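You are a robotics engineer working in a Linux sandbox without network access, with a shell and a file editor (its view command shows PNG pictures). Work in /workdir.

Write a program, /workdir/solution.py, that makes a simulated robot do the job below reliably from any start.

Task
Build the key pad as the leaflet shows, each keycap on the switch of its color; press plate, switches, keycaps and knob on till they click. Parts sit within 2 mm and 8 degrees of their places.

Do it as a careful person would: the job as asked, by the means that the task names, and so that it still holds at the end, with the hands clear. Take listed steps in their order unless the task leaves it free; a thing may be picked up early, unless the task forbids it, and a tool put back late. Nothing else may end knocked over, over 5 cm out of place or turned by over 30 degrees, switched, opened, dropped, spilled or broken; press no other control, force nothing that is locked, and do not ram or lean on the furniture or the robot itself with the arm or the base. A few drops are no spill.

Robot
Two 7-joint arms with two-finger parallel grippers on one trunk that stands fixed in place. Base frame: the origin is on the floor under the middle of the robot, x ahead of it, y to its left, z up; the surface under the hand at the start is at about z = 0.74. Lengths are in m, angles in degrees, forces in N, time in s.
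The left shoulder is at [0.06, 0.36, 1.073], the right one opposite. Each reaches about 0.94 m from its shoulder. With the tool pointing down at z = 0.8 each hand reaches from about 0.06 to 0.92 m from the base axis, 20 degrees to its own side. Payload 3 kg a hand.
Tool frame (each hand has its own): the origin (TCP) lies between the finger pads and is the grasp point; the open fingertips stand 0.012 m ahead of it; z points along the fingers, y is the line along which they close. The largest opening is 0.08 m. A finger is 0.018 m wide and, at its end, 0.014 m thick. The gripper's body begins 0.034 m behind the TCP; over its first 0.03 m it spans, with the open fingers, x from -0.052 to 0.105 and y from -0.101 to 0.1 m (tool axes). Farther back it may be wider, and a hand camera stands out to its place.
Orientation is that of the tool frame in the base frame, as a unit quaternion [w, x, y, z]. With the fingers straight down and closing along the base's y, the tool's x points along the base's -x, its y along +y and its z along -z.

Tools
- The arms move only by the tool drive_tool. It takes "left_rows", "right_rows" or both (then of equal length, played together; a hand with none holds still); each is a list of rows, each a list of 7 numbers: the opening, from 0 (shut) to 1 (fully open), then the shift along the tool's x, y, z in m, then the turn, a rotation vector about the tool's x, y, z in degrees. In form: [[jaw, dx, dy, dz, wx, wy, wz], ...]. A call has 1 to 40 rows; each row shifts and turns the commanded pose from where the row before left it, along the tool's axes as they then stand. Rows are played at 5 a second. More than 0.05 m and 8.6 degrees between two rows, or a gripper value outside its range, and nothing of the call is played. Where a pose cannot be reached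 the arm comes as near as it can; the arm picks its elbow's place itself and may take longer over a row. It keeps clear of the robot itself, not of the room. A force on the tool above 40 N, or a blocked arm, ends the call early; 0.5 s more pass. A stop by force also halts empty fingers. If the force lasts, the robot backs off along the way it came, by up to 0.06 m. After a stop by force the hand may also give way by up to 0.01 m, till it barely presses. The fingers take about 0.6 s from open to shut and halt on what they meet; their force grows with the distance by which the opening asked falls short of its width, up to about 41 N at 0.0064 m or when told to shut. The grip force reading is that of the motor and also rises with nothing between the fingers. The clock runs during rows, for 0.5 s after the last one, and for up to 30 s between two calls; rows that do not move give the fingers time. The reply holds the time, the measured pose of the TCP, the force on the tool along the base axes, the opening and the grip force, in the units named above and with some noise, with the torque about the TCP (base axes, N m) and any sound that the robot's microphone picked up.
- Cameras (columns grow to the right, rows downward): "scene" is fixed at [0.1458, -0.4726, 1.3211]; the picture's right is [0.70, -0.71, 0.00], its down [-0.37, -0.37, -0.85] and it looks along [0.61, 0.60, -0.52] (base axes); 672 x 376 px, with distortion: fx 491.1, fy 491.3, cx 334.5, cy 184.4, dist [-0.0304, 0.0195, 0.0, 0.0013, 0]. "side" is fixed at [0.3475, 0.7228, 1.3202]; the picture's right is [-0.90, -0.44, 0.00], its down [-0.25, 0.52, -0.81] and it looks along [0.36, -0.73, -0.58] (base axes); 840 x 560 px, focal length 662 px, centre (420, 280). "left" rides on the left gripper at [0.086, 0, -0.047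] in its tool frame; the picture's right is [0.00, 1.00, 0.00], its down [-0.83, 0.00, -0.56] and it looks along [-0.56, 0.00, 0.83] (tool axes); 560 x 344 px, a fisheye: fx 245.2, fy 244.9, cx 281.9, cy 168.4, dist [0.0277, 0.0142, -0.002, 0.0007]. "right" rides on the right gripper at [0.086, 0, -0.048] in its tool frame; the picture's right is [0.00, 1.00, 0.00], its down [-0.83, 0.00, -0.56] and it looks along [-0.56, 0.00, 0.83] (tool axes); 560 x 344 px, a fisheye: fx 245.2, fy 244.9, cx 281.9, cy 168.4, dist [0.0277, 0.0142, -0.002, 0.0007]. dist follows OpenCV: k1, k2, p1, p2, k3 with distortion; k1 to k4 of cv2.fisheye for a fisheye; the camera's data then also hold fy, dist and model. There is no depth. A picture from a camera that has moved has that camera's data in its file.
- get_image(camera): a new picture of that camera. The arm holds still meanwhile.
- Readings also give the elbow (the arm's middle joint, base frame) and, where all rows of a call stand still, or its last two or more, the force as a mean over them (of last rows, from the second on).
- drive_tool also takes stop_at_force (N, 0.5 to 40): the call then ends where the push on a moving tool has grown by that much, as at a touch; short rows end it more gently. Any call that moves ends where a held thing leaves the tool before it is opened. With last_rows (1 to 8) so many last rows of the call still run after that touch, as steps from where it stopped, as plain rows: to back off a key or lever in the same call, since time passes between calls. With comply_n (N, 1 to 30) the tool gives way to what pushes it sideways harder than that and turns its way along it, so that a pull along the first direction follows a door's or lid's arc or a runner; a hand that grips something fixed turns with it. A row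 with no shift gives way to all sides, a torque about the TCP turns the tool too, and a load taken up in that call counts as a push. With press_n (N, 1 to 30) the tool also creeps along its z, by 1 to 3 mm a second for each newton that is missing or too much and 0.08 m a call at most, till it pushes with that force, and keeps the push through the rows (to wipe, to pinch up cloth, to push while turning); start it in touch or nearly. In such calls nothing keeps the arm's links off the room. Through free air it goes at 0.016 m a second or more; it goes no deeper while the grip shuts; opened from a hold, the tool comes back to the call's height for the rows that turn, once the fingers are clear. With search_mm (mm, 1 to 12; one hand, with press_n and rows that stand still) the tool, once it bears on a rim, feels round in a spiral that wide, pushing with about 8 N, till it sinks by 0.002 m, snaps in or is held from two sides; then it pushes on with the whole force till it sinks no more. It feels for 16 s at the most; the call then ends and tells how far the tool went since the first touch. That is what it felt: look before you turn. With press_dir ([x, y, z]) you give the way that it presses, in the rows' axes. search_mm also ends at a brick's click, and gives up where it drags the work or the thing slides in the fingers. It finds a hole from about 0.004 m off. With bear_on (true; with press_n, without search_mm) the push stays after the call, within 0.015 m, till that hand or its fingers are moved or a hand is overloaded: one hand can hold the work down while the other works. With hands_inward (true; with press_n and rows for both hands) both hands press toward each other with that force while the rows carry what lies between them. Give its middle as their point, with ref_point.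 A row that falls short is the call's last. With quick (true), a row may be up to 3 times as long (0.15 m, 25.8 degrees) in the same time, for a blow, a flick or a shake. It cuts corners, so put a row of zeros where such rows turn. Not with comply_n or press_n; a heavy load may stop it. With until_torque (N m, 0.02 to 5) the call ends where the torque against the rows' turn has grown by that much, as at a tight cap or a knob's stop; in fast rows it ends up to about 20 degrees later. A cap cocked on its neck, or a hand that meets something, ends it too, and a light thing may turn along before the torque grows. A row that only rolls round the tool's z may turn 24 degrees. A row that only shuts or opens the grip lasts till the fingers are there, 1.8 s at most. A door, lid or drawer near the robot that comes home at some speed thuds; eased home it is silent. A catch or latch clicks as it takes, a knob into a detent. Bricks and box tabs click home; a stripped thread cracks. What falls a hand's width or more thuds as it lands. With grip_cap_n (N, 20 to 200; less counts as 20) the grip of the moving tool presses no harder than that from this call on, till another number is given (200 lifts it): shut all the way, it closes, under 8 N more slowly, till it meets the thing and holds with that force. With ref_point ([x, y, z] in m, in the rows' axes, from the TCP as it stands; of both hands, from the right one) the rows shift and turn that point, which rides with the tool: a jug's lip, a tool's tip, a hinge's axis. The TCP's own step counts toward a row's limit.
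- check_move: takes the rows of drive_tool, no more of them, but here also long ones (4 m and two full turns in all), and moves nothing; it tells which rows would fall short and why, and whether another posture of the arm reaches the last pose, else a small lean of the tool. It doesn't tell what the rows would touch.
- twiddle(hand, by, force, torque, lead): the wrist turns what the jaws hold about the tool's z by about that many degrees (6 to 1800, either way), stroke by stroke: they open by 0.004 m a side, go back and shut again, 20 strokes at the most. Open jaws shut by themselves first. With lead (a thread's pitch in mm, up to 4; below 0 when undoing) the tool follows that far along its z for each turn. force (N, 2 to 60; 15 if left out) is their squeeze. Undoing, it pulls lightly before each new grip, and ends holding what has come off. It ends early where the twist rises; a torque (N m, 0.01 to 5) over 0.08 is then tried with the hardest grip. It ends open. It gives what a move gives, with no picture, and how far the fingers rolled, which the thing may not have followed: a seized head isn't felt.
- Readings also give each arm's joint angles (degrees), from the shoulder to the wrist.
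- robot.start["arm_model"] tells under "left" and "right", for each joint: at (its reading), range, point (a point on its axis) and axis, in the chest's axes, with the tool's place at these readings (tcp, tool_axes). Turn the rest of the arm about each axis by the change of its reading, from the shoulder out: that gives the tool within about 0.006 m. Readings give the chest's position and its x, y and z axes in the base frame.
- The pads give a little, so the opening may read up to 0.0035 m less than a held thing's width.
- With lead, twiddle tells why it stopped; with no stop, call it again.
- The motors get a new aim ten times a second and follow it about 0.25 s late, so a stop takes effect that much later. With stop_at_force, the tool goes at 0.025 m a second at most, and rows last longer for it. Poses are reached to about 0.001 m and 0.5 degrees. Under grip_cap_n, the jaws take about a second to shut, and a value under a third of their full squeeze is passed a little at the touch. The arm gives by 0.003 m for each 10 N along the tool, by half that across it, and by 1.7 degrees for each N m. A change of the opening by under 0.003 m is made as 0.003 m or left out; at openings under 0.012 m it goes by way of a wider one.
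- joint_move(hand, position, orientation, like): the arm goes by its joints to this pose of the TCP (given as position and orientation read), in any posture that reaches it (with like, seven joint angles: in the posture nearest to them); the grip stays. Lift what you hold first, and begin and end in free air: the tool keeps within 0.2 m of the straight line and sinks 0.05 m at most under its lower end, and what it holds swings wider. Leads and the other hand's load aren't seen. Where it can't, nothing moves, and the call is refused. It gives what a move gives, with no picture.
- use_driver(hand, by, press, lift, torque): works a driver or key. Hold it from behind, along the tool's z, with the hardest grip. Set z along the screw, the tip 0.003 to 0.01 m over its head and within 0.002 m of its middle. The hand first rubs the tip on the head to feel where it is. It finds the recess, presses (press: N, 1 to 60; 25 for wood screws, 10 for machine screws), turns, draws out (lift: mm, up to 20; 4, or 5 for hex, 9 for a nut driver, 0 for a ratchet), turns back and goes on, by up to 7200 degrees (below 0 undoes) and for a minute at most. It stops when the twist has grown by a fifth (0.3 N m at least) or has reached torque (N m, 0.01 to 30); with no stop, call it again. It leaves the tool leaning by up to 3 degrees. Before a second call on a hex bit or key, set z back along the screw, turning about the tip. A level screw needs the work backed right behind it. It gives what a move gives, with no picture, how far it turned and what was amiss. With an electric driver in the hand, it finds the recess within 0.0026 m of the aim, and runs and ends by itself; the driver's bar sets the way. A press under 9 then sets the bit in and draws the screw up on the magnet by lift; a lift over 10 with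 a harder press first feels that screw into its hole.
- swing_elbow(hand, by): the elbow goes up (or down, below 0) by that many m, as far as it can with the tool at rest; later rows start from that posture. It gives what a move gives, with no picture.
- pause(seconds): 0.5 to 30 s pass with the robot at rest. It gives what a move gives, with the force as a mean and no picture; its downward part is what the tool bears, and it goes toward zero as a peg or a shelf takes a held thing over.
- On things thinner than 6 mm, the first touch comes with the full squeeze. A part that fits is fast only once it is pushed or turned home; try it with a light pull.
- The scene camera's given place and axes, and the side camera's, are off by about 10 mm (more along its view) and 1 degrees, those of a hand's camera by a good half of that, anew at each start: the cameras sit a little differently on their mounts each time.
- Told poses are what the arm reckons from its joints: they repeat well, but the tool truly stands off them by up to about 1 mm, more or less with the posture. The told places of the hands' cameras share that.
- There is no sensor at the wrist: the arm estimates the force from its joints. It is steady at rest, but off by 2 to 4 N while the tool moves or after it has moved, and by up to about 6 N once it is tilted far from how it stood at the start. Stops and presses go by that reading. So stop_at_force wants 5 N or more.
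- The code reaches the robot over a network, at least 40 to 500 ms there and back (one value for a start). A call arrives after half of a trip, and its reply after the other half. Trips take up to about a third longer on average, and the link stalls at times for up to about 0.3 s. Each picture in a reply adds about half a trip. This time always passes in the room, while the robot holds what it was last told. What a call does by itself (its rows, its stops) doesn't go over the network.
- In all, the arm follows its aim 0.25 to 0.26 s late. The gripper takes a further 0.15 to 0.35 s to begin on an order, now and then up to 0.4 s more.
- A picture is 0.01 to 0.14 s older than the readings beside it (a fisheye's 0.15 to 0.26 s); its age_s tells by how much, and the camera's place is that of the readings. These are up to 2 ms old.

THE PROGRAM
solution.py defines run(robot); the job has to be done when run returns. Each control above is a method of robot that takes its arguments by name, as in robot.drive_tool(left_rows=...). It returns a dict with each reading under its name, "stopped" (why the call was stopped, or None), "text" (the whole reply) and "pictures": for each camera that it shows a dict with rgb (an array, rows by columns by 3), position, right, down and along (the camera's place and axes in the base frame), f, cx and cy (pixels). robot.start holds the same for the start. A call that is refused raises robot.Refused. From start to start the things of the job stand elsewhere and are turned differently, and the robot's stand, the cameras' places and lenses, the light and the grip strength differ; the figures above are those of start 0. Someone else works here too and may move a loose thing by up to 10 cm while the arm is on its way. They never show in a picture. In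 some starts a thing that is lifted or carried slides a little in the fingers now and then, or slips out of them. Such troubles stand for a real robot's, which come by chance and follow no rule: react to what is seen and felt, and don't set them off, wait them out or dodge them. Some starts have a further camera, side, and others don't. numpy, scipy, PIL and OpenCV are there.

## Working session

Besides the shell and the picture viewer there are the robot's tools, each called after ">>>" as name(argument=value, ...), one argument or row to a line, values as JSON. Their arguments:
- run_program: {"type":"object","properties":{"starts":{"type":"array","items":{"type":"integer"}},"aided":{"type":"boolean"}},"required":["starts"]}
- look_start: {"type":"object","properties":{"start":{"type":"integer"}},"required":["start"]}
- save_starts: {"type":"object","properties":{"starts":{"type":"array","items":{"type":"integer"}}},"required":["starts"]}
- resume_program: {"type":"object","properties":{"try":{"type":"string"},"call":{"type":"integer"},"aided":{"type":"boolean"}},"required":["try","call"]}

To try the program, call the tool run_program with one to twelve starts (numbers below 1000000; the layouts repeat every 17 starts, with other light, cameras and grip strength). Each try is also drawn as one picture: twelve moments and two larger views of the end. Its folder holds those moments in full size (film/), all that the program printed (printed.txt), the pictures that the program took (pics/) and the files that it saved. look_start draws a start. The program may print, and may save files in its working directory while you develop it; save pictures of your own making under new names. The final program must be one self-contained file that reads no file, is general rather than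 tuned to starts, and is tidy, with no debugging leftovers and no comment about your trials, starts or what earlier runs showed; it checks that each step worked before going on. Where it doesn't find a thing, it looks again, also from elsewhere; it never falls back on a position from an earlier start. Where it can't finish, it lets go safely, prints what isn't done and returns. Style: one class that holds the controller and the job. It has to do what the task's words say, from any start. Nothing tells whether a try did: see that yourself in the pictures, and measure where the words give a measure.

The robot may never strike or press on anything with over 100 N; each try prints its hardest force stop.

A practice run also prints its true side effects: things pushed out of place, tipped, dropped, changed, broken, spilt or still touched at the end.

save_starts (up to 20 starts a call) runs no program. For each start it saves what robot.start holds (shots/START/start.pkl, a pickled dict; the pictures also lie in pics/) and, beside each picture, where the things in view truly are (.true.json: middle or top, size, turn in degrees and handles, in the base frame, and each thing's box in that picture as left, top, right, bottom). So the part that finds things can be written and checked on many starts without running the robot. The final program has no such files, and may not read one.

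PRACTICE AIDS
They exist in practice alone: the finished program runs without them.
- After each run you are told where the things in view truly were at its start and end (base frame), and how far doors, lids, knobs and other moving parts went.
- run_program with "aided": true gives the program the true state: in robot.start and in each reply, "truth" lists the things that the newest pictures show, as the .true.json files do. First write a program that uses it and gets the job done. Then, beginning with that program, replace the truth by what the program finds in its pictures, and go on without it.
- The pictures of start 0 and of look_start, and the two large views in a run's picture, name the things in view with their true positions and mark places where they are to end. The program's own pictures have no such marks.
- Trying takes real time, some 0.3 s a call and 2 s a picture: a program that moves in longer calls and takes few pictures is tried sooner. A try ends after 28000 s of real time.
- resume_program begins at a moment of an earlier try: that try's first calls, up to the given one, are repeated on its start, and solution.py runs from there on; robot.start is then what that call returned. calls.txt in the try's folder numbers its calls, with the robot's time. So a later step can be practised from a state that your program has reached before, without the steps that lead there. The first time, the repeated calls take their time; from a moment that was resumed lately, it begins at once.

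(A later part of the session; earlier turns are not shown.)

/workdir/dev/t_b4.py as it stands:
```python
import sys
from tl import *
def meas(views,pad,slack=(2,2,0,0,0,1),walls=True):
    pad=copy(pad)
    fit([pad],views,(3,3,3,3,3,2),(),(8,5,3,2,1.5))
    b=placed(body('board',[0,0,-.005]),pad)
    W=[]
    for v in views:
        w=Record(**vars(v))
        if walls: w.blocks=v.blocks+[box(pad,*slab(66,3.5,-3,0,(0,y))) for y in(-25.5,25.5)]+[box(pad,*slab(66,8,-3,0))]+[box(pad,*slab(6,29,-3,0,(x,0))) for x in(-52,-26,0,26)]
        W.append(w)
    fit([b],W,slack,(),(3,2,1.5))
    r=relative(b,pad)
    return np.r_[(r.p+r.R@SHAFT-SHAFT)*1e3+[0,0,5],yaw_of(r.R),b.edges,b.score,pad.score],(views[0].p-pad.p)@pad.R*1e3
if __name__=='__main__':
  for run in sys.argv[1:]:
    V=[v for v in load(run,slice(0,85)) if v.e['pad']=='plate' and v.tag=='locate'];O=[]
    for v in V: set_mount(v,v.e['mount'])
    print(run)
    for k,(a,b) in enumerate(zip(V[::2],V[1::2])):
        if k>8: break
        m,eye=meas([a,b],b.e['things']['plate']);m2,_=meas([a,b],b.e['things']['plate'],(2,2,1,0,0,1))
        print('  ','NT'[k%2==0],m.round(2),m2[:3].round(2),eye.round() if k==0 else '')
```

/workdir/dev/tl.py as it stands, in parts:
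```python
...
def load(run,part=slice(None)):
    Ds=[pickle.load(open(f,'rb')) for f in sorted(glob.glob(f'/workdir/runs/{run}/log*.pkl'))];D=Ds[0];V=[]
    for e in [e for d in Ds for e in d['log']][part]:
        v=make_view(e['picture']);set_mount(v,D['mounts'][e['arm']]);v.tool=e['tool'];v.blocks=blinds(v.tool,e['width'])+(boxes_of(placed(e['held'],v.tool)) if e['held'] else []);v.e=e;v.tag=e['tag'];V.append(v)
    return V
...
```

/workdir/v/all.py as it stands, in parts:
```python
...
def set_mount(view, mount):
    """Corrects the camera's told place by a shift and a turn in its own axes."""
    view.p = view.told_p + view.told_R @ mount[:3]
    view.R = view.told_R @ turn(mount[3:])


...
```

>>> run_program(
  starts=[20,21,24,26,35,8],
  aided=true,
)

```text
start 20: the program ran to its end; ended at 949 s after 482 calls; force stops 0; side effects: none; picture: runs/076_start20/film.png
truly, at the start (base frame, m): pad base middle [0.72, 0.118, 0.754], turned -87.0 degrees; pad circuit board middle [0.746, 0.308, 0.768], turned -92.0 degrees; switch plate middle [0.651, 0.312, 0.757], turned -92.0 degrees; red switch middle [0.607, -0.064, 0.752], turned 87.0 degrees; yellow switch middle [0.615, -0.125, 0.752], turned -90.0 degrees; blue switch middle [0.658, -0.161, 0.752], turned -8.0 degrees; green switch middle [0.646, -0.045, 0.752], turned -38.0 degrees; orange switch middle [0.684, 0.009, 0.748], turned 90.0 degrees; purple switch middle [0.615, -0.081, 0.752], turned -90.0 degrees; red keycap middle [0.608, -0.156, 0.749], turned -7.0 degrees; yellow keycap middle [0.685, -0.082, 0.749], turned 14.0 degrees; blue keycap middle [0.739, -0.026, 0.749], turned 11.0 degrees; green keycap middle [0.722, -0.096, 0.749], turned 85.0 degrees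; orange keycap middle [0.677, -0.126, 0.749], turned -29.0 degrees; purple keycap middle [0.68, -0.045, 0.749], turned -165.0 degrees; volume knob middle [0.733, -0.162, 0.752], turned 115.0 degrees
truly, at the end (base frame, m): pad base middle [0.716, 0.11, 0.754], turned -90.0 degrees; pad circuit board middle [0.716, 0.11, 0.77], turned -90.0 degrees; switch plate middle [0.716, 0.11, 0.763], turned -90.0 degrees; red switch middle [0.607, -0.064, 0.752], turned 87.0 degrees; yellow switch middle [0.615, -0.125, 0.752], turned -90.0 degrees; blue switch middle [0.658, -0.161, 0.752], turned -8.0 degrees; green switch middle [0.646, -0.045, 0.752], turned -38.0 degrees; orange switch middle [0.684, 0.009, 0.748], turned 90.0 degrees; purple switch middle [0.615, -0.081, 0.752], turned -90.0 degrees; red keycap middle [0.608, -0.156, 0.749], turned -7.0 degrees; yellow keycap middle [0.685, -0.082, 0.749], turned 14.0 degrees; blue keycap middle [0.739, -0.026, 0.749], turned 11.0 degrees; green keycap middle [0.722, -0.096, 0.749], turned 85.0 degrees; orange keycap middle [0.677, -0.126, 0.749], turned -29.0 degrees; purple keycap middle [0.68, -0.045, 0.749], turned -165.0 degrees; volume knob middle [0.733, -0.162, 0.752], turned 115.0 degrees
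no glitch 0

start 21: the program ran to its end; ended at 1047 s after 505 calls; force stops 0; side effects: none; picture: runs/076_start21/film.png
truly, at the start (base frame, m): pad base middle [0.637, -0.224, 0.754], turned 172.0 degrees; pad circuit board middle [0.61, -0.404, 0.768], turned 89.0 degrees; switch plate middle [0.705, -0.405, 0.757], turned 89.0 degrees; red switch middle [0.75, -0.026, 0.752], turned -5.0 degrees; yellow switch middle [0.735, 0.025, 0.752], turned 90.0 degrees; blue switch middle [0.703, -0.002, 0.752], turned 122.0 degrees; green switch middle [0.735, -0.063, 0.752], turned 90.0 degrees; orange switch middle [0.774, -0.098, 0.748], turned -127.0 degrees; purple switch middle [0.593, 0.073, 0.752], turned 162.0 degrees; red keycap middle [0.663, 0.003, 0.749], turned -123.0 degrees; yellow keycap middle [0.717, 0.071, 0.749], turned -1.0 degrees; blue keycap middle [0.645, 0.07, 0.749], turned 163.0 degrees; green keycap middle [0.678, -0.036, 0.749], turned 24.0 degrees; orange keycap middle [0.604, 0.037, 0.749], turned -150.0 degrees; purple keycap middle [0.741, -0.109, 0.745], turned -85.0 degrees; volume knob middle [0.601, -0.024, 0.752], turned -14.0 degrees
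truly, at the end (base frame, m): pad base middle [0.65, -0.229, 0.754], turned 170.0 degrees; pad circuit board middle [0.65, -0.229, 0.77], turned -10.0 degrees; switch plate middle [0.65, -0.229, 0.763], turned -10.0 degrees; red switch middle [0.75, -0.026, 0.752], turned -5.0 degrees; yellow switch middle [0.735, 0.025, 0.752], turned 90.0 degrees; blue switch middle [0.703, -0.002, 0.752], turned 122.0 degrees; green switch middle [0.735, -0.063, 0.752], turned 90.0 degrees; orange switch middle [0.774, -0.098, 0.748], turned -127.0 degrees; purple switch middle [0.593, 0.073, 0.752], turned 162.0 degrees; red keycap middle [0.663, 0.003, 0.749], turned -123.0 degrees; yellow keycap middle [0.717, 0.071, 0.749], turned -1.0 degrees; blue keycap middle [0.645, 0.07, 0.749], turned 163.0 degrees; green keycap middle [0.678, -0.036, 0.749], turned 24.0 degrees; orange keycap middle [0.604, 0.037, 0.749], turned -150.0 degrees; purple keycap middle [0.741, -0.109, 0.745], turned -85.0 degrees; volume knob middle [0.601, -0.024, 0.752], turned -14.0 degrees
no glitch 0

start 24: the program ran to its end; ended at 907 s after 481 calls; force stops 0; side effects: none; picture: runs/076_start24/film.png
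truly, at the start (base frame, m): pad base middle [0.696, -0.146, 0.754], turned -29.0 degrees; pad circuit board middle [0.647, -0.447, 0.764], turned -102.0 degrees; switch plate middle [0.755, -0.365, 0.757], turned 90.0 degrees; red switch middle [0.793, 0.121, 0.752], turned 40.0 degrees; yellow switch middle [0.597, 0.064, 0.748], turned -180.0 degrees; blue switch middle [0.68, 0.039, 0.752], turned 72.0 degrees; green switch middle [0.769, 0.027, 0.752], turned 81.0 degrees; orange switch middle [0.758, -0.027, 0.752], turned 150.0 degrees; purple switch middle [0.661, 0.074, 0.752], turned 9.0 degrees; red keycap middle [0.801, 0.071, 0.749], turned -103.0 degrees; yellow keycap middle [0.586, -0.054, 0.745], turned -156.0 degrees; blue keycap middle [0.719, 0.029, 0.749], turned -69.0 degrees; green keycap middle [0.732, 0.069, 0.749], turned 25.0 degrees; orange keycap middle [0.654, 0.114, 0.749], turned 109.0 degrees; purple keycap middle [0.683, -0.03, 0.749], turned -179.0 degrees; volume knob middle [0.748, 0.119, 0.752], turned -161.0 degrees
truly, at the end (base frame, m): pad base middle [0.697, -0.142, 0.754], turned -29.0 degrees; pad circuit board middle [0.697, -0.142, 0.77], turned -29.0 degrees; switch plate middle [0.697, -0.142, 0.763], turned -29.0 degrees; red switch middle [0.793, 0.121, 0.752], turned 40.0 degrees; yellow switch middle [0.597, 0.064, 0.748], turned -180.0 degrees; blue switch middle [0.68, 0.039, 0.752], turned 72.0 degrees; green switch middle [0.769, 0.027, 0.752], turned 81.0 degrees; orange switch middle [0.758, -0.027, 0.752], turned 150.0 degrees; purple switch middle [0.661, 0.074, 0.752], turned 9.0 degrees; red keycap middle [0.801, 0.071, 0.749], turned -103.0 degrees; yellow keycap middle [0.586, -0.054, 0.745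], turned -156.0 degrees; blue keycap middle [0.719, 0.029, 0.749], turned -69.0 degrees; green keycap middle [0.732, 0.069, 0.749], turned 25.0 degrees; orange keycap middle [0.654, 0.114, 0.749], turned 109.0 degrees; purple keycap middle [0.683, -0.03, 0.749], turned -179.0 degrees; volume knob middle [0.748, 0.119, 0.752], turned -161.0 degrees
no glitch 0

start 26: the program ran to its end; ended at 1071 s after 508 calls; force stops 1, the hardest at 578 N; side effects: none; picture: runs/076_start26/film.png
truly, at the start (base frame, m): pad base middle [0.714, -0.223, 0.754], turned -90.0 degrees; pad circuit board middle [0.667, -0.479, 0.767], turned 55.0 degrees; switch plate middle [0.758, -0.416, 0.757], turned 89.0 degrees; red switch middle [0.737, -0.019, 0.752], turned 90.0 degrees; yellow switch middle [0.642, 0.055, 0.752], turned -91.0 degrees; blue switch middle [0.78, -0.017, 0.752], turned 8.0 degrees; green switch middle [0.73, 0.014, 0.752], turned 70.0 degrees; orange switch middle [0.826, 0.077, 0.749], turned 54.0 degrees; purple switch middle [0.746, 0.07, 0.752], turned 141.0 degrees; red keycap middle [0.686, -0.019, 0.749], turned 90.0 degrees; yellow keycap middle [0.768, 0.021, 0.749], turned 92.0 degrees; blue keycap middle [0.638, -0.063, 0.749], turned 90.0 degrees; green keycap middle [0.791, -0.078, 0.749], turned 23.0 degrees; orange keycap middle [0.686, 0.025, 0.749], turned 90.0 degrees; purple keycap middle [0.725, -0.08, 0.749], turned 62.0 degrees; volume knob middle [0.71, 0.063, 0.752], turned 90.0 degrees
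truly, at the end (base frame, m): pad base middle [0.748, -0.215, 0.754], turned -80.0 degrees; pad circuit board middle [0.748, -0.215, 0.77], turned 100.0 degrees; switch plate middle [0.748, -0.215, 0.764], turned 100.0 degrees; red switch middle [0.737, -0.019, 0.752], turned 90.0 degrees; yellow switch middle [0.642, 0.055, 0.752], turned -91.0 degrees; blue switch middle [0.78, -0.017, 0.752], turned 8.0 degrees; green switch middle [0.73, 0.014, 0.752], turned 70.0 degrees; orange switch middle [0.826, 0.077, 0.749], turned 54.0 degrees; purple switch middle [0.746, 0.07, 0.752], turned 141.0 degrees; red keycap middle [0.686, -0.019, 0.749], turned 90.0 degrees; yellow keycap middle [0.768, 0.021, 0.749], turned 92.0 degrees; blue keycap middle [0.638, -0.063, 0.749], turned 90.0 degrees; green keycap middle [0.791, -0.078, 0.749], turned 23.0 degrees; orange keycap middle [0.686, 0.025, 0.749], turned 90.0 degrees; purple keycap middle [0.725, -0.08, 0.749], turned 62.0 degrees; volume knob middle [0.71, 0.063, 0.752], turned 90.0 degrees
no glitch 1

start 35: the program ran to its end; ended at 826 s after 380 calls; force stops 0; side effects: none; picture: runs/076_start35/film.png
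truly, at the start (base frame, m): pad base middle [0.735, -0.081, 0.754], turned -10.0 degrees; pad circuit board middle [0.626, -0.395, 0.765], turned 86.0 degrees; switch plate middle [0.745, -0.33, 0.757], turned 86.0 degrees; red switch middle [0.722, 0.029, 0.752], turned 130.0 degrees; yellow switch middle [0.8, 0.136, 0.752], turned 57.0 degrees; blue switch middle [0.748, 0.153, 0.752], turned -152.0 degrees; green switch middle [0.785, 0.037, 0.752], turned 90.0 degrees; orange switch middle [0.791, 0.172, 0.752], turned 42.0 degrees; purple switch middle [0.785, 0.081, 0.752], turned 90.0 degrees; red keycap middle [0.699, 0.084, 0.749], turned 31.0 degrees; yellow keycap middle [0.638, 0.125, 0.749], turned 90.0 degrees; blue keycap middle [0.638, 0.037, 0.749], turned 90.0 degrees; green keycap middle [0.638, 0.081, 0.749], turned 90.0 degrees; orange keycap middle [0.631, 0.165, 0.749], turned 70.0 degrees; purple keycap middle [0.73, -0.005, 0.745], turned -93.0 degrees; volume knob middle [0.698, 0.153, 0.752], turned 107.0 degrees
truly, at the end (base frame, m): pad base middle [0.747, -0.083, 0.754], turned -11.0 degrees; pad circuit board middle [0.748, -0.083, 0.77], turned -11.0 degrees; switch plate middle [0.747, -0.083, 0.763], turned -11.0 degrees; red switch middle [0.722, 0.029, 0.752], turned 130.0 degrees; yellow switch middle [0.8, 0.136, 0.752], turned 57.0 degrees; blue switch middle [0.748, 0.153, 0.752], turned -152.0 degrees; green switch middle [0.785, 0.037, 0.752], turned 90.0 degrees; orange switch middle [0.791, 0.172, 0.752], turned 42.0 degrees; purple switch middle [0.785, 0.081, 0.752], turned 90.0 degrees; red keycap middle [0.699, 0.084, 0.749], turned 31.0 degrees; yellow keycap middle [0.638, 0.125, 0.749], turned 90.0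 degrees; blue keycap middle [0.638, 0.037, 0.749], turned 90.0 degrees; green keycap middle [0.638, 0.081, 0.749], turned 90.0 degrees; orange keycap middle [0.631, 0.165, 0.749], turned 70.0 degrees; purple keycap middle [0.73, -0.005, 0.745], turned -93.0 degrees; volume knob middle [0.698, 0.153, 0.752], turned 107.0 degrees
no glitch 0

start 8: the program ran to its end; ended at 989 s after 477 calls; force stops 1, the hardest at 40 N; side effects: none; picture: runs/076_start8/film.png
truly, at the start (base frame, m): pad base middle [0.67, -0.168, 0.754], turned -34.0 degrees; pad circuit board middle [0.604, -0.359, 0.768], turned 94.0 degrees; switch plate middle [0.699, -0.352, 0.757], turned 94.0 degrees; red switch middle [0.726, 0.031, 0.752], turned -69.0 degrees; yellow switch middle [0.574, 0.025, 0.752], turned 60.0 degrees; blue switch middle [0.606, 0.12, 0.752], turned -3.0 degrees; green switch middle [0.735, -0.013, 0.752], turned 90.0 degrees; orange switch middle [0.704, 0.066, 0.752], turned -27.0 degrees; purple switch middle [0.706, 0.113, 0.752], turned 121.0 degrees; red keycap middle [0.743, 0.118, 0.749], turned 129.0 degrees; yellow keycap middle [0.675, -0.027, 0.749], turned -36.0 degrees; blue keycap middle [0.588, -0.013, 0.749], turned 90.0 degrees; green keycap middle [0.772, -0.055, 0.745], turned 94.0 degrees; orange keycap middle [0.683, 0.013, 0.749], turned 51.0 degrees; purple keycap middle [0.636, -0.013, 0.749], turned 90.0 degrees; volume knob middle [0.72, -0.071, 0.748], turned -58.0 degrees
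truly, at the end (base frame, m): pad base middle [0.673, -0.175, 0.754], turned -37.0 degrees; pad circuit board middle [0.673, -0.175, 0.77], turned -37.0 degrees; switch plate middle [0.673, -0.175, 0.763], turned -37.0 degrees; red switch middle [0.726, 0.031, 0.752], turned -69.0 degrees; yellow switch middle [0.574, 0.025, 0.752], turned 60.0 degrees; blue switch middle [0.606, 0.12, 0.752], turned -3.0 degrees; green switch middle [0.735, -0.013, 0.752], turned 90.0 degrees; orange switch middle [0.704, 0.066, 0.752], turned -27.0 degrees; purple switch middle [0.706, 0.113, 0.752], turned 121.0 degrees; red keycap middle [0.743, 0.118, 0.749], turned 129.0 degrees; yellow keycap middle [0.675, -0.027, 0.749], turned -36.0 degrees; blue keycap middle [0.588, -0.013, 0.749], turned 90.0 degrees; green keycap middle [0.772, -0.055, 0.745], turned 94.0 degrees; orange keycap middle [0.683, 0.013, 0.749], turned 51.0 degrees; purple keycap middle [0.636, -0.013, 0.749], turned 90.0 degrees; volume knob middle [0.72, -0.071, 0.748], turned -58.0 degrees
no glitch 0
```

```bash
cd /workdir; for r in 26 8; do n=$(grep -n "passed" runs/076_start$r/trace.txt | head -1 | cut -d: -f1); sed -n $((n-14)),$((n+5))p runs/076_start$r/trace.txt | cut -c1-170; echo; done; grep -n pop runs/076_start26/trace.txt
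```

```text
 475   64  1004 . r 16 [ 728.1 -141.9  836.6] F [ 0.3 -0.6 -1. ] w0.0  
 476   64  1006 . r 3 [ 727.7 -141.9  790.3] F [ 1.3  0.3 -2.4] w0.0  
 477   64  1008 . r 3 [ 728. -142.  781.] F [ 1.5  0.3 -1.8] w0.0  
 478   64  1010 . r 7 [ 728.1 -142.3  769.1] F [2.4 0.3 0. ] w0.0  
 479   64  1013 . r 10 [ 727.5 -148.4  769.6] F [ 3.9  3.9 -0.7] w0.0  
 480   64  1015 . r 1 [ 727.  -146.9  768.5] F [ 1.1  0.5 -1.9] w0.0  
 481   64  1016 . r 4 [ 727.  -147.3  791. ] F [ 1.  -0.6 -0.5] w0.0  
 482   64  1020 . r 16 [ 770.8 -239.6  836.8] F [ 0.3  0.4 -1.6] w0.0  
 483   64  1022 . r 2 [ 771.  -239.7  803.4] F [ 0.4  1.2 -0.9] w0.0  
 484   65  1022 < track plate True <plate [ 722.43 -222.92  765.34] y86.1 t0.2 s0.93> (0.0s)
 485   65  1026 . r 15 [ 717.5 -301.9  820.3] F [ 2.1 -0.4 -1.5] w0.0  
 486   65  1028 . r 2 [ 716.1 -302.9  790.3] F [ 0.7  0.6 -2.4] w0.0  
 487   65  1030 . r 3 [ 717.2 -303.2  779.8] F [ 1.5  2.  -1. ] w0.0  
 488   65  1032 . r 7 [ 717.6 -302.8  768.6] F [-0.4 -0.  -1.4] w0.0  
 489   65  1035 . r 10 [ 720.4 -296.5  771.4] F [ -1.2 -15.6   5.9] w10.1 ['heard: pop'] stopped in row 12 (right hand): the force on the tool passed
 490   65  1037 . r 1 [ 734.9 -307.9  801.3] F [ 1.4  1.8 -1.2] w0.0  
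 491   65  1038 . r 4 [ 735.2 -308.2  823.1] F [ 0.7  0.7 -1.5] w0.0  
 492   65  1042 . r 15 [ 771.4 -237.1  833.8] F [ 0.9  1.1 -1.1] w0.0  
 493   65  1044 . r 2 [ 771.3 -238.   803.8] F [ 0.5  0.2 -1.2] w0.0  
 494   66  1044 < track plate False <plate [ 722.52 -221.48  765.34] y86.1 t0.2 s0.93> (0.0s)

 112   25   212   . r 21 [ 690.2 -199.4  879.4] F [ 0.2 -1.   0.1] w0.0  
 113   25   214   . r 2 [ 689.8 -199.   848.9] F [ 0.6  0.4 -0.5] w0.0  
 114   26   214   < match plate <plate [ 670.08 -169.    764.97] y-33.5 t0.4 s0.99>  (0.1s)
 115   26   216   . r 3 [ 669.  -132.5  850.4] F [-0.4 -0.6  0.6] w0.0  
 116   27   216   < track plate True <plate [ 670.08 -168.87  764.79] y-33.6 t0.3 s0.97> (0.0s)
 116   27   216 < locate   <plate [ 670.08 -168.87  764.79] y-33.6 t0.3 s0.97> (0.2s)
 117   27   219 . r 7 [ 687.4 -119.9  803. ] F [-0.6 -0.2 -0.2] w0.0  
 119   28   223 . r 15 [ 701.  -188.9  833.2] F [ 0.7 -0.3  1.1] w0.0  
 120   28   225 . r 2 [ 700.8 -189.6  802.1] F [ 0.2 -0.5  0.4] w0.0  
 121   29   225 < track plate True <plate [ 670.25 -168.74  764.79] y-33.6 t0.3 s0.91> (0.0s)
 122   29   227 . r 2 [ 708.4 -194.5  811.4] F [-0.6 -0.8  0.4] w16.0  
 123   29   230 . r 7 [ 707.9 -194.3  786.2] F [ 0.1 -0.2  0.2] w16.0  
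 124   29   232 . r 0 [ 708.  -194.2  786.1] F [ 0.2 -0.3  0.2] w4.7  
 125   29   234 . r 4 [ 708.4 -193.2  786.2] F [ 1.4 -3.9  0.3] w4.7  
 126   29   235 . r 0 [ 708.7 -192.7  786.4] F [ 0.7 -4.1  1.7] w15.7  stopped in row 1 (right hand): the force on the tool passed 
 127   29   237 . r 3 [ 708.4 -193.1  811.7] F [ 0.   0.3 -0.7] w16.4  
 128   29   240 . r 15 [ 687.2 -119.5  832.4] F [-0.3 -1.4  0.5] w0.0  
 129   29   242 . r 2 [ 686.6 -119.8  803.9] F [-0.   0.1  0.1] w0.0  
 131   30   246 . r 15 [ 702.1 -188.9  832.4] F [-0.6  0.  -0.9] w0.0  
 132   30   248 . r 2 [ 700.6 -189.9  802.3] F [0.1 0.4 0.3] w0.0  

509: 489   65  1035 . r 10 [ 720.4 -296.5  771.4] F [ -1.2 -15.6   5.9] w10.1 ['heard: pop'] stopped in row 12 (right hand): the force on the tool passed
```

```bash
cd /workdir/dev; cat > t_b5.py <<'E'
from t_b4 import *
for run in sys.argv[1:]:
    V=[v for v in load(run) if v.tag[:1]=='m' and v.tag[1] in '09'];line='';print(run)
    for v in V:
        set_mount(v,v.e['mount']);pad=v.e['things']['plate']
        m,eye=meas([v],pad,(2,2,0,0,0,0))
        sw,tag=v.tag.split()
        if tag[:5] in('nudge',) and sw=='m90': print('  ',line);line=''
        line+=('%s %5.2f,%5.2f '%(tag[:1]+tag[5:],m[0],m[1]) if sw=='m90' else '(%5.2f,%5.2f) '%(m[0],m[1]))
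    print('  ',line)
E
python t_b5.py $(cd ../runs; ls -d 076*) 2>&1 | cut -c1-150
```

```text
076_start20
   f  0.33,-0.45 ( 0.18,-0.21) 
   n135 -0.35, 0.15 (-0.14, 0.46) f-1  0.21, 0.14 f1  0.07, 0.60 p  0.07,-0.10 (-0.10, 0.22) 
   n315  0.47,-0.16 ( 0.33,-0.59) f1  0.02,-0.62 f-1  0.06,-0.15 p -0.03,-0.05 (-0.06,-0.44) 
   n225 -0.33, 0.17 f-1  0.22, 0.17 f1  0.07, 0.15 p  0.03, 0.27 ( 0.16, 0.05) 
   n45  0.55, 0.19 f1  0.02, 0.65 f-1  0.24, 0.21 p  0.03,-0.14 ( 0.06, 0.24) 
   n135 -0.31, 0.64 f-1  0.20, 0.16 f1  0.12, 0.19 p -0.06, 0.44 
   n315  0.52,-0.62 f1 -0.02,-0.14 f-1  0.10,-0.18 p -0.13,-0.04 
   n225 -0.33,-0.21 f-1  0.25,-0.63 f1 -0.03,-0.20 p  0.06,-0.46 
   n45  0.50, 0.64 f1  0.12, 0.19 f-1  0.14, 0.60 p -0.07, 0.04 
076_start21
   f -0.16,-0.09 (-0.11, 0.17) 
   n135 -0.32, 0.13 (-0.15, 0.37) f-1  0.28, 0.68 f1  0.24, 0.66 p  0.15, 0.53 ( 0.11, 0.14) 
   n315  0.57,-0.65 ( 0.28,-0.42) f1 -0.06,-0.65 f-1  0.23,-0.14 p  0.09, 0.06 ( 0.00,-0.27) 
   n225 -0.38,-0.63 f-1  0.09,-0.63 f1 -0.10,-0.63 p  0.06, 0.05 (-0.01,-0.38) 
   n45  0.60, 0.21 f1 -0.06, 0.17 f-1  0.04, 0.20 p  0.15, 0.56 (-0.10, 0.31) 
   n135 -0.37, 0.15 f-1  0.27, 0.66 f1  0.18, 0.61 p -0.11,-0.04 
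   n315  0.50,-0.14 f1  0.11,-0.07 f-1  0.20,-0.05 p  0.18, 0.11 
   n225 -0.35,-0.62 f-1  0.07,-0.57 f1  0.12,-0.12 p -0.09,-0.42 
   n45  0.69, 0.19 f1  0.17, 0.64 f-1  0.25, 0.12 p  0.32, 0.49 
076_start24
   f -0.18, 0.15 (-0.28, 0.40) 
   n135 -0.26, 0.17 (-0.13, 0.39) f-1  0.18, 0.13 f1 -0.05, 0.13 p -0.04,-0.17 (-0.12, 0.06) 
   n315  0.56,-0.62 ( 0.38,-0.44) f1  0.06,-0.57 f-1  0.29,-0.64 p  0.25,-0.63 ( 0.12,-0.26) 
   n225 -0.29,-0.67 f-1  0.13,-0.68 f1  0.07,-0.60 p -0.05,-0.40 (-0.10,-0.12) 
   n45  0.54, 0.13 f1  0.04, 0.19 f-1  0.14, 0.15 p  0.08,-0.18 ( 0.19, 0.00) 
   n135 -0.26, 0.16 f-1  0.19, 0.15 f1  0.03, 0.27 p -0.02,-0.09 
   n315  0.58,-0.64 f1  0.02,-0.59 f-1  0.22,-0.60 p  0.10,-0.59 
   n225 -0.30,-0.69 f-1  0.22,-0.65 f1  0.06,-0.62 p -0.06,-0.56 
   n45  0.59, 0.16 f1  0.05, 0.18 f-1  0.22, 0.21 p  0.22,-0.12 
076_start26
   f  0.05, 0.08 (-0.09, 0.02) 
   n135 -0.34, 0.33 (-0.05, 0.48) f-1  0.14, 0.29 f1  0.11, 0.58 p -0.25,-0.13 (-0.01, 0.01) 
   n315  0.45,-0.53 ( 0.44,-0.44) f1  0.13,-0.59 f-1  0.16,-0.28 p  0.17, 0.00 ( 0.24,-0.15) 
   n225 -0.34,-0.37 f-1  0.23,-0.29 f1  0.12,-0.58 p  0.13,-0.23 ( 0.21,-0.10) 
   n45  0.50, 0.64 f1 -0.05, 0.27 f-1  0.22, 0.23 p  0.10, 0.21 ( 0.20, 0.08) 
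   n135 -0.30, 0.53 f-1  0.17, 0.28 f1  0.00, 0.55 p -0.14, 0.26 
   n315  0.57,-0.58 f1  0.11,-0.29 f-1  0.26,-0.51 p  0.15, 0.02 
   n225 -0.30,-0.59 f-1  0.18,-0.37 f1  0.09,-0.61 p  0.10,-0.22 
   n45  0.55, 0.35 f1  0.03, 0.44 f-1 -0.60, 0.90 p  0.27,-0.18 
076_start35
   f  0.47, 0.04 ( 0.53, 0.30) 
   n135 -0.32, 0.18 (-0.41, 0.38) f-1  0.22, 0.20 p  0.21,-0.29 ( 0.21, 0.01) 
   n315  0.51,-0.40 ( 0.39,-0.36) f-1  0.46,-0.43 p  0.49,-0.31 ( 0.31,-0.25) 
   n225 -0.29,-0.60 f-1  0.27,-0.58 p  0.30,-0.30 ( 0.16,-0.25) 
   n45  0.51,-0.09 f-1  0.49, 0.01 p  0.45,-0.09 ( 0.53, 0.11) 
   n135 -0.31, 0.19 f-1  0.27, 0.17 p  0.10,-0.02 
   n315  0.55,-0.19 f-1  0.43,-0.11 p  0.46,-0.25 
   n225 -0.31,-0.66 f-1  0.27,-0.57 p  0.20,-0.46 
   n45  0.54, 0.24 f-1  0.43, 0.24 p  0.43, 0.09 
076_start8
   f -0.18,-0.09 (-0.19, 0.12) 
   n135 -0.37, 0.25 (-0.39, 0.42) f-1  0.11, 0.23 f1  0.02, 0.25 p -0.28, 0.06 ( 0.03, 0.14) 
   n315  0.50,-0.63 ( 0.30,-0.43) f1  0.02,-0.56 f-1  0.09,-0.58 p  0.12,-0.22 ( 0.17,-0.16) 
   n225 -0.34,-0.65 f-1  0.06,-0.63 f1 -0.11,-0.58 p -0.22,-0.45 (-0.07,-0.22) 
   n45  0.49, 0.25 f1 -0.00, 0.31 f-1  0.15, 0.20 p  0.07,-0.03 ( 0.06, 0.16) 
   n135 -0.28, 0.26 f-1  0.19, 0.23 f1 -0.05, 0.20 p -0.23, 0.13 
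   n315  0.53,-0.65 f1 -0.00,-0.67 f-1  0.10,-0.57 p  0.20,-0.32 
   n225 -0.37,-0.63 f-1  0.15,-0.71 f1 -0.09,-0.63 p  0.00,-0.27 
   n45  0.46, 0.26 f1 -0.02, 0.18 f-1  0.13, 0.17 p -0.07, 0.08 
```

```bash
cd /workdir; cat dev/x40.py dev/x33.py dev/x20.py dev/ed.py; cat src/c_parts.py src/d_space.py
```

```text
def tr(s):
    s.look();T=s.truth
    b,p,a=(T[k] for k in('board','plate','base'))
    return 'board-base %s plate t%d'%((np.array(b['centre'])-a['centre'])*1e3,p['tilt'])
def run(robot):
    s=Logged(robot);s.arm=s.arms[1];s.arm.jaw=0;R=s.tool().R;X=rot('z',-33.6)[:,0]
    def rep(tag):
        t=tr(s);print(tag,'%.1f'%(s.tool().p[2]*1e3),s.force(),s.clicks,t,(s.readings['stopped'] or '')[:20]);return 't0' not in t
    for x,step in((0,1),(0,1),(-26,2),(-26,2),(-26,8),(22,2),(22,2),(0,2),(0,2)):
        s.go(body('tool',np.array([670.53,-169.26,780])*MM+X*x*MM,R))
        for k in range(8//step+(step==1)): s.shift(-step*MM*UP)
        if rep((x,step)): return
        s.shift(9*MM*UP,step=2*MM)
def script(s):
    s.cap=300;s.redo_board()
    while s.todo[0] in('board','plate') and s.spent[s.todo[0]]<12:
        s.spent[s.todo[0]]+=1;s.attempt(s.advance,s.todo[0])
def run(robot):
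    s=Logged(robot)
    try: s.build();s.leave()
    except KeyError as e: print('ABORT',e) if 'repeats' in str(e) else traceback.print_exc(limit=-3)
    except Exception: traceback.print_exc(limit=-3)
    finally: s.save();print('calls',s.robot.n,'pictures',len(s.log),'t',s.readings['t'],'todo',s.todo[:1])
def sub(f,a,b):
    f={'a':'src/a_geom.py','b':'src/b_search.py','c':'src/c_parts.py','d':'src/d_space.py','e':'src/e_move.py','f':'src/f_look.py','g':'src/g_grasp.py','h':'src/h_job.py','L':'dev/logged.py'}.get(f,f)
    f='/workdir/'+f;s=open(f).read();assert s.count(a)==1,(f,a,s.count(a));open(f,'w').write(s.replace(a,b))
def between(f,a,b,new):
    f={'a':'src/a_geom.py','b':'src/b_search.py','c':'src/c_parts.py','d':'src/d_space.py','e':'src/e_move.py','f':'src/f_look.py','g':'src/g_grasp.py','h':'src/h_job.py','L':'dev/logged.py'}.get(f,f)
    f='/workdir/'+f;s=open(f).read();i=s.index(a);j=s.index(b,i+1) if b else len(s);open(f,'w').write(s[:i]+new+s[j:])


# ---------------------------------------------------------------------------- small parts

def heart(part):
    return part.p + part.R[:, 2] * HEART[part.kind]


def lay_out(view, middle, span, cell, others, below=0):
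    """The pixels that show a level square round a point, and which of them see on to a depth below it."""
    steps = np.arange(-round(span / cell), round(span / cell) + 1) * cell
    grid = middle + np.dstack([*np.meshgrid(steps, steps), np.zeros((len(steps),) * 2)])
    uv, few = project(view, grid), grid[::3, ::3]
    few = few + (few - view.p) * below / (view.p[2] - middle[2])
    behind = hidden(view.p, few.reshape(-1, 3), view.blocks + boxes_of(*others)).reshape(few.shape[:2])
    sight = in_picture(view, uv) & ~behind.repeat(3, 0).repeat(3, 1)[:len(steps), :len(steps)]
    return uv, sight & (grid[..., 2] < view.p[2] - 0.45 * norm(grid - view.p))


def evidence(view, colour, uv, close=False):
    """What speaks for a part: its colour (-1 to 1); for the knob, edges with twice their angle as the phase.

    In a close look the colour is judged by how the middle stands out from its surroundings.
    """
    if colour:
        vivid, least, weight = sample(painted(view, colour), uv), HUES[colour][2], 1
        if close:
            rim = norm(np.dstack(np.indices(vivid.shape)) / len(vivid) - 0.5)
            inside, outside = np.percentile(vivid[rim < 0.13], 65), np.percentile(vivid[abs(rim - 0.3) < 0.05], 65)
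            least, weight = min(least + 0.03, (inside + outside) / 2), np.clip((inside - outside) / 0.15, 0, 1)
        return np.clip((vivid - least) * 24, -1, 1) * weight
    gy, gx = np.gradient(sample(feature(view, "shade"), uv))
    tensor = cv2.GaussianBlur(np.dstack([gx * gx - gy * gy, 2 * gx * gy, gx * gx + gy * gy]), (0, 0), 0.7)
    plain = np.clip(-np.max([evidence(view, name, uv) for name in HUES], 0), 0, 1)
    return (tensor[..., 0] + 1j * tensor[..., 1]) / (tensor[..., 2] + 0.04 ** 2) * cv2.erode(plain, np.ones((3, 3)))


def correlate(image, kernel):
    return fftconvolve(image, kernel[::-1, ::-1].conj(), "same").real


def spots(colour, layouts, cell, least):
    """Where the views agree on a patch of a colour, or on the knob's top: a list of (cell, strength)."""
    steps = np.arange(-round(13 * MM / cell), round(13 * MM / cell) + 1) * cell / MM
    offsets = steps + 1j * steps[:, None]
    kernel = np.exp(-(np.abs(offsets) / 7.5) ** 3 if colour
                    else 2j * np.angle(offsets) - (np.abs(offsets) - KNOB_SHAPE[0]) ** 2)
    kernel /= np.abs(kernel).sum()
    total = sum(correlate(evidence(view, colour, uv) * sight, kernel) for view, uv, sight in layouts)
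    seen = sum(correlate(sight * 1.0, np.abs(kernel)) for _, _, sight in layouts)
    score = (total + seen * bool(colour)) / (1 + bool(colour)) / np.maximum(seen, 1.7)
    found = []
    for _ in range(4):
        row, column = np.unravel_index(score.argmax(), score.shape)
        if score[row, column] > least:
            found.append((np.array([column, row]) - len(score) // 2, score[row, column]))
        cv2.circle(score, (int(column), int(row)), int(13 * MM / cell), 0, -1)
    return found


def sketch(part, view, shadow, size):
    """How a part shows in the evidence; shadow maps points to the cells of a square of that size."""
    if part.kind == "knob":
        image = np.zeros((size, size), complex)
        points, tangents, _ = edges_of(part, view)["any"]
        if tilt_of(part.R) % 135 > 45:
            flutes, out = join([ring(0 * UP, KNOB_SHAPE[2], z, 24) for z in (5.5, 11)])
            flutes = flutes[out @ unit((view.p - part.p) @ part.R) > 0.5]
            points, tangents = np.vstack([points, flutes]), np.vstack([tangents, np.tile(UP, (len(flutes), 1))])
        a, b = (shadow(q @ part.R.T + part.p) for q in (points, points + tangents * MM))
        columns, rows = np.clip(np.round(a).astype(int), 0, size - 1).T
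        image[rows, columns] = -np.exp(2j * np.arctan2(*(b - a).T[::-1])) * 10
        return image
    image, height = np.zeros((size, size), np.uint8), (view.p - part.p) @ part.R[:, 2] / MM
    layers = [(taper, 255) for taper in TAPERS[part.kind]] + [(HOUSING, 0), (STEM, 0)] * (part.kind == "switch")
    for taper, paint in sorted(layers, key=lambda layer: -max(layer[0][2] - height, height - layer[0][3])):
        blur = np.array([1, 1, 0, 0]) * (-1.2 if paint else 0.8)
        corners = shadow(taper_corners(*taper + blur) @ part.R.T + part.p)
        cv2.fillConvexPoly(image, cv2.convexHull(np.round(corners * 16).astype(np.int32)), paint, cv2.LINE_8, 4)
    return image / 255


def looks_right(part, view):
    """Whether a view shows no colour on the knob, on a switch's stem and in a keycap's socket, but on a keycap's top."""
    def colours(radius, z):
        return sample(painted(view, part.colour), project(view, ring(0 * UP, radius, z, 12)[0] @ part.R.T + part.p)[None])

    if part.kind == "knob":
        return all(evidence(view, colour, project(view, heart(part))[None, None])[0, 0] < 0.5 for colour in HUES)
    if part.kind == "switch":
        return tilt_of(part.R) > 75 or colours(1, 14).min() < 0.8 * np.median(colours(5, 11))
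    facing = unit(view.p - heart(part)) @ part.R[:, 2]
    *middle, rim = (colours(radius, TAPERS["keycap"][-1][3] * (facing > 0)) for radius in (0.7, 2, 3.2, 5.8))
    return abs(facing) < 0.5 or (np.min(middle) < 0.5 * np.percentile(rim, 25)) == (facing < 0)


def in_line(part, point, views):
    """Whether most views show a part in line with a point."""
    return np.mean([hidden(view.p, (2 * point - view.p)[None], boxes_of(part))[0] for view in views]) > 0.5


def hollow_end(knob, views):
    """Below 0 if the views show the knob's hole in its underside or none in its top, above 0 if the reverse."""
    vote, circles = 0, np.array([ring(0 * UP, radius, 0, 12)[0] for radius in (1, 2.5, 6.3)])
    for view in views:
        facing = unit(view.p - heart(knob)) @ knob.R[:, 2]
        end = heart(knob) + np.sign(facing) * HEART["knob"] * knob.R[:, 2]
        shades = sample(feature(view, "shade"), project(view, end + circles @ knob.R.T))
        contrast = max(shades[2].min() - shades[:2].min(), shades[:2].max() - shades[2].max())
        vote += facing * (abs(facing) > 0.3) * np.clip(contrast - 0.2, -0.2, 0.4)
    return vote


def attitudes(tilts):
    """The ways a square part can lie at some tilts."""
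    return [rot("z", yaw) @ rot("y", tilt) for tilt in tilts for yaw in range(0, 360 if tilt % 180 else 90, 15)]


def identify(colour, spot, views, others):
    """The part of a colour (the knob, if None) that best explains the views round a spot."""
    cell, half = 0.6 * MM, 50
    looks = []
    for view in views:
        uv, sight = lay_out(view, spot, half * cell, cell, others)
        if sight[half - 15:half + 16, half - 15:half + 16].mean() > 0.6:
            looks.append((view, evidence(view, colour, uv, True) * sight))
    looks = sorted(looks, key=lambda look: norm(look[0].p - spot))[:4]
    if len(looks) < 2:
        return None
    shifts = np.array(list(product(range(-6, 7), range(-6, 7), range(-6, 7, 2)))) * MM

    def shadow(view, points):
        rays = points - view.p
        return (view.p + rays * ((spot[2] - view.p[2]) / rays[:, 2:]) - spot)[:, :2] / cell + half

    def place(kind, R):
        part, total = body(kind, spot - R[:, 2] * HEART[kind], R, colour), 0
        for view, image in looks:
            kernel = sketch(part, view, lambda points: shadow(view, points) - 20, 61)
            total = total + sample(correlate(image, kernel), shadow(view, spot + shifts)[None])[0]
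        part.p, part.match = part.p + shifts[total.argmax()], total.max()
        return part

    def refine(part):
        fit([part], [view for view, _ in looks], (2, 2, 2, 10, 10, 10), others, (4, 3, 2, 1.5))
        sketches = np.array([sketch(part, view, lambda points: shadow(view, points), 2 * half + 1) for view, _ in looks])
        seen = sketches * [lay_out(view, spot, half * cell, cell, others, (spot - heart(part))[2])[1] for view, _ in looks]
        part.match = (seen.conj() * [image for _, image in looks]).real.sum()
        part.cover = part.match / max(np.abs(seen).sum(), 0.6 * np.abs(sketches).sum(), 1)
        if np.mean([looks_right(part, view) for view, _ in looks]) < 0.5:
            part.match = part.cover = 0
        return part

    def merit(part):
        explained = part.match / max(1, *(other.match for other in tried)) if colour else part.cover / 2
        return explained + 0.5 * part.score + 0.06 * (tilt_of(part.R) < 20)

    tried, most = [], 0
    for tilts in ((0, 180), (30, 65, 100, 135)) if colour else ((0,), (90,)):
        for kind in TAPERS if colour else ["knob"]:
            placings = sorted((place(kind, R) for R in attitudes(tilts)), key=lambda part: -part.match)
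            most = max(most, placings[0].match * bool(colour))
            rough = [next(part for part in placings if abs(tilt_of(part.R) - tilt) < 1) for tilt in tilts]
            tried += [refine(part) for part in rough if part.match > 0.6 * most or not tried]
        best = max(tried, key=merit)
        if best.score > 0.85 and best.cover > 0.8:
            break
    if not colour and hollow_end(best, [view for view, _ in looks]) > 0:
        best.p, best.R = 2 * heart(best) - best.p, best.R @ rot("y", 180)
    best.worth = best.score + best.cover
    return best


# ---------------------------------------------------------------------------- room to move

# In mm: the gripper's body, its camera, the flange and the last link; the forearm with its bulge; the upper arm.
HAND_BULK = [((-46, -101, -110), (33, 101, -34)), ((33, -20, -46), (86, 20, -34)), ((-52, -20, -100), (106, 20, -46)),
             slab(50, 90, -150, -105), slab(50, 50, -270, -150)]
FOREARM_BULK = [((-390, -60, -62), (50, 60, 62)), ((-220, -130, -55), (50, 0, 55))]
UPPER_ARM_BULK = ((0, -110, -68), (380, 110, 68))


def finger_boxes(tool, narrow, wide):
    """The room that the fingers take between two openings."""
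    a, b = narrow / 2 / MM, wide / 2 / MM
    return [box(tool, (-w, s * (a + inner), z0), (w, s * (b + outer), z1)) for s in (-1, 1)
            for w, inner, outer, z0, z1 in ((9, 0, 14, -8, TIP / MM), (11, 4, 30, -40, -6))]


def clearance(boxes, obstacles, far=30 * MM):
    """The least gap between some boxes and a stack of others, below 0 where they overlap."""
    (pa, Ra, ha), (pb, Rb, hb) = stack(boxes), obstacles
    outside = np.abs(np.einsum("nmi,mij->nmj", pa[:, None] - pb, Rb)) - hb
    i, j = np.nonzero(norm(np.maximum(outside, 0)) - norm(ha)[:, None] < far)
    if not len(i):
        return far
    a, b = Ra[i].transpose(0, 2, 1), Rb[j].transpose(0, 2, 1)
    axes = np.concatenate([a, b, np.cross(a[:, :, None], b[:, None]).reshape(-1, 9, 3)], 1)
    size = norm(axes)
    apart = (np.abs(axes @ (pa[i] - pb[j])[..., None]) - np.abs(axes @ Ra[i]) @ ha[i][..., None]
             - np.abs(axes @ Rb[j]) @ hb[j][..., None])[..., 0]
    return min(far, np.where(size > 0.02, apart / np.maximum(size, 0.02), -1).max(1).min())


def pointing(yaw, lean=(0, 0, 0)):
    """The tool's axes: down, turned by yaw (at 0 its camera is toward the robot), then leant."""
    return turn(lean) @ rot("z", yaw) @ TOOL_DOWN


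def yaw_and_lean(R):
    axis = np.cross(-UP, R[:, 2])
    lean = unit(axis) * np.arctan2(norm(axis), -R[2, 2])
    return yaw_of(turn(-lean) @ R @ TOOL_DOWN), lean


def describe_arm(name, start):
    """An arm's measures, and the place of its camera in the tool's frame."""
    model = start["arm_model"][name]
    points = np.array(model["point"])
    chest = np.array(start["chest position"])
    back = (points[4] - model["tcp"]) @ np.array(model["tool_axes"][2])
    twist = np.sort(np.array(model["range"][6]) * -np.sign(np.dot(model["axis"][6], model["tool_axes"][2])))
    return Record(name=name, shoulder=chest + points[1], upper=norm(points[3] - points[1]),
                  fore=norm(points[4] - points[3]), length=-back, twist=twist,
                  offset=np.sqrt(norm(points[4] - model["tcp"]) ** 2 - back ** 2),
                  side=np.sign(points[1][1]), mount=np.zeros(6), level=None, jaw=1.0, held=None, view=None)


def is_too_far(arm, tool, stretch):
    return norm(tool.p - arm.length * tool.R[:, 2] - arm.shoulder) > stretch + arm.offset


def posture(arm, tool):
    """How the arm stands, elbow up, at a pose of the tool: stretch, bend of the wrist, twist of the last joint, links."""
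    z = tool.R[:, 2]
    flange = tool.p - arm.length * z
    forearm = unit(flange - arm.shoulder)
    for _ in range(3):
        pivot = unit(np.cross(forearm, z))
        wrist = flange - arm.offset * np.cross(z, pivot)
        stretch = norm(wrist - arm.shoulder)
        line = (wrist - arm.shoulder) / stretch
        along = (stretch ** 2 + arm.upper ** 2 - arm.fore ** 2) / (2 * stretch)
        elbow = arm.shoulder + line * along + unit(UP - line * line[2]) * np.sqrt(max(arm.upper ** 2 - along ** 2, 0))
        forearm = unit(unit(wrist - elbow) - 0.2 * UP)
    middle = arm.twist.mean()
    twist = middle + wrap(-np.degrees(np.arctan2(*(pivot @ tool.R)[:2])) - middle)
    upper = unit(elbow - arm.shoulder)
    outward = unit(np.cross(UP, line))
    links = [box(body("link", wrist, np.array([forearm, pivot * arm.side, np.cross(forearm, pivot)]).T), *corners)
             for corners in FOREARM_BULK]
    links.append(box(body("link", arm.shoulder, np.array([upper, outward, np.cross(upper, outward)]).T), *UPPER_ARM_BULK))
    return Record(stretch=stretch, bend=np.cross(forearm, z) @ outward, twist=twist, links=links, elbow=elbow)


def between(arm, a, b, shift, angle):
    """Poses from one to another in bounded steps, turning the way that the last joint allows."""
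    (yaw_a, lean_a), (yaw_b, lean_b) = yaw_and_lean(a.R), yaw_and_lean(b.R)
    twist = posture(arm, b).twist - posture(arm, a).twist
    swing = twist + wrap(yaw_b - yaw_a - twist)
    count = int(max(norm(b.p - a.p) / shift, np.hypot(swing, np.degrees(norm(lean_b - lean_a))) / angle)) + 1
    return [body("tool", a.p + s * (b.p - a.p), pointing(yaw_a + s * swing, lean_a + s * (lean_b - lean_a)))
            for s in np.arange(1, count + 1) / count]


def lowest(boxes):
    middles, R, half = stack(boxes)
    return (middles[:, 2] - (np.abs(R[:, 2]) * half).sum(1)).min()


def rightings(held):
    """The leans of the tool about its closing line, those first at which what it holds is most upright."""
    return sorted(range(LEANS[0], LEANS[1] + 1, 2), key=lambda lean: tilt_of(TOOL_DOWN @ rot("y", lean) @ held.R))


def grips_of(part):
    """The ways to take a part, with their costs. With a square grip it can be put into its seat."""
    sizes, large, upright = FITS[part.kind], part.kind not in HEART, tilt_of(part.R) < 25
    swings = range(0, 360, 180 if large else 15 if part.kind == "knob" else 90)
    shifts = (0, 12, -12, 25, -25, 38, -38) if large else (0, 2, -2, 4, -4, 7, -7)
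    skews = (0, 6, -6, 12, -12, 18, -18) if large and upright else (0, 18, -18, 35, -35) if part.kind in TAPERS else (0,)
    loose = sizes.depths[1:] if large else sizes.depths if upright else np.array([2.5, 1, -0.6]) * MM
    if upright and part.kind == "switch":
        loose = [3.3 * MM, *loose]
    grips = []
    for swing, skew, lean in product(swings, skews, (0, -8, 8, -15, 15, -22, 22, 26, 30, 38, *LEANS)):
        R = part.R @ rot("z", swing) @ TOOL_DOWN
        slant = 0 if upright else np.degrees(np.arcsin(abs(R[2, 1])))
        if slant > (8 if part.kind == "knob" else 46):
            continue
        R = (R if upright else pointing(heading(R[:, 1]) - 90)) @ rot("x" if large else "z", skew) @ rot("y", lean)
        up = part.R[:, 2] @ R
        pitch = np.degrees(np.arctan2(up[0], -up[2]))
        cost = (abs(skew) + slant) / 4 + (abs(lean) / 12 if upright else max(pitch - LEANS[1], LEANS[0] - pitch, 0) / 2)
        width = sizes.width * (1 if part.kind == "knob" else np.abs(R[:, 1] @ part.R) @ [1, 1, 0.8 * (not large)])
        ahead, aside, tips = R[:, 2], (part.R if large else R)[:, 0], part.p + part.R[:, 2] * sizes.waist
        if large:
            tips = tips + ahead * abs(ahead @ part.R[:, 1]) * sizes.width / 2
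        elif upright:
            # Leaning fingers grip with their lowest corner, so that has to come toward the part's middle.
            ahead, aside, slope = -part.R[:, 2], np.cross(R[:, 1], -part.R[:, 2]), R[:, 2] - up[2] * part.R[:, 2]
            tips = tips + 9 * MM * (slope - norm(slope) * ahead)
        exact = sizes.depths if upright and lean == skew == 0 else []
        for (rank, depth), shift in product([*enumerate(exact), *enumerate(loose, len(exact))], shifts):
            grips.append(Record(p=tips + ahead * depth + aside * shift * MM - TIP * R[:, 2], R=R, span=width,
                                width=min(sizes.width, width), middle=sizes.waist * UP,
                                deeper=large * (sizes.depths[0] - depth), square=rank < len(exact) and abs(shift) != 7,
                                awkward=not large and (skew != 0 or upright and abs(lean) > 15),
                                cost=cost + rank * (1 + abs(lean) / 8) + abs(shift) / (15 if large else 2)))
    for swing, lean in product(range(0, 360, 90), (0, -15, 15) if part.kind == "board" else ()):
        R, middle = part.R @ rot("z", swing) @ TOOL_DOWN @ rot("y", lean), SHAFT + 4 * MM * UP
        grips.append(Record(p=part.p + part.R @ middle + R[:, 2] * ((2 - abs(lean) / 7) * MM - TIP), R=R, width=14 * MM,
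                            span=14 * MM, middle=middle, deeper=0, square=False, awkward=False, cost=abs(lean) / 5))
    return grips


def gripped(part, tool, middle):
    """A part in the tool's frame, once the fingers have centred a point of it and turned its sides their way."""
    held = relative(part, tool)
    centred = (held.p + held.R @ middle) * [1, 0, 1]
    if part.kind != "knob":
        side = max((sign * axis for axis in held.R.T[:2] for sign in (1, -1)), key=lambda axis: axis[1])
        held.R = turn(unit(np.cross(side, [0, 1, 0])) * np.arccos(min(side[1], 1))) @ held.R
    held.p = centred - held.R @ middle
    return held
```

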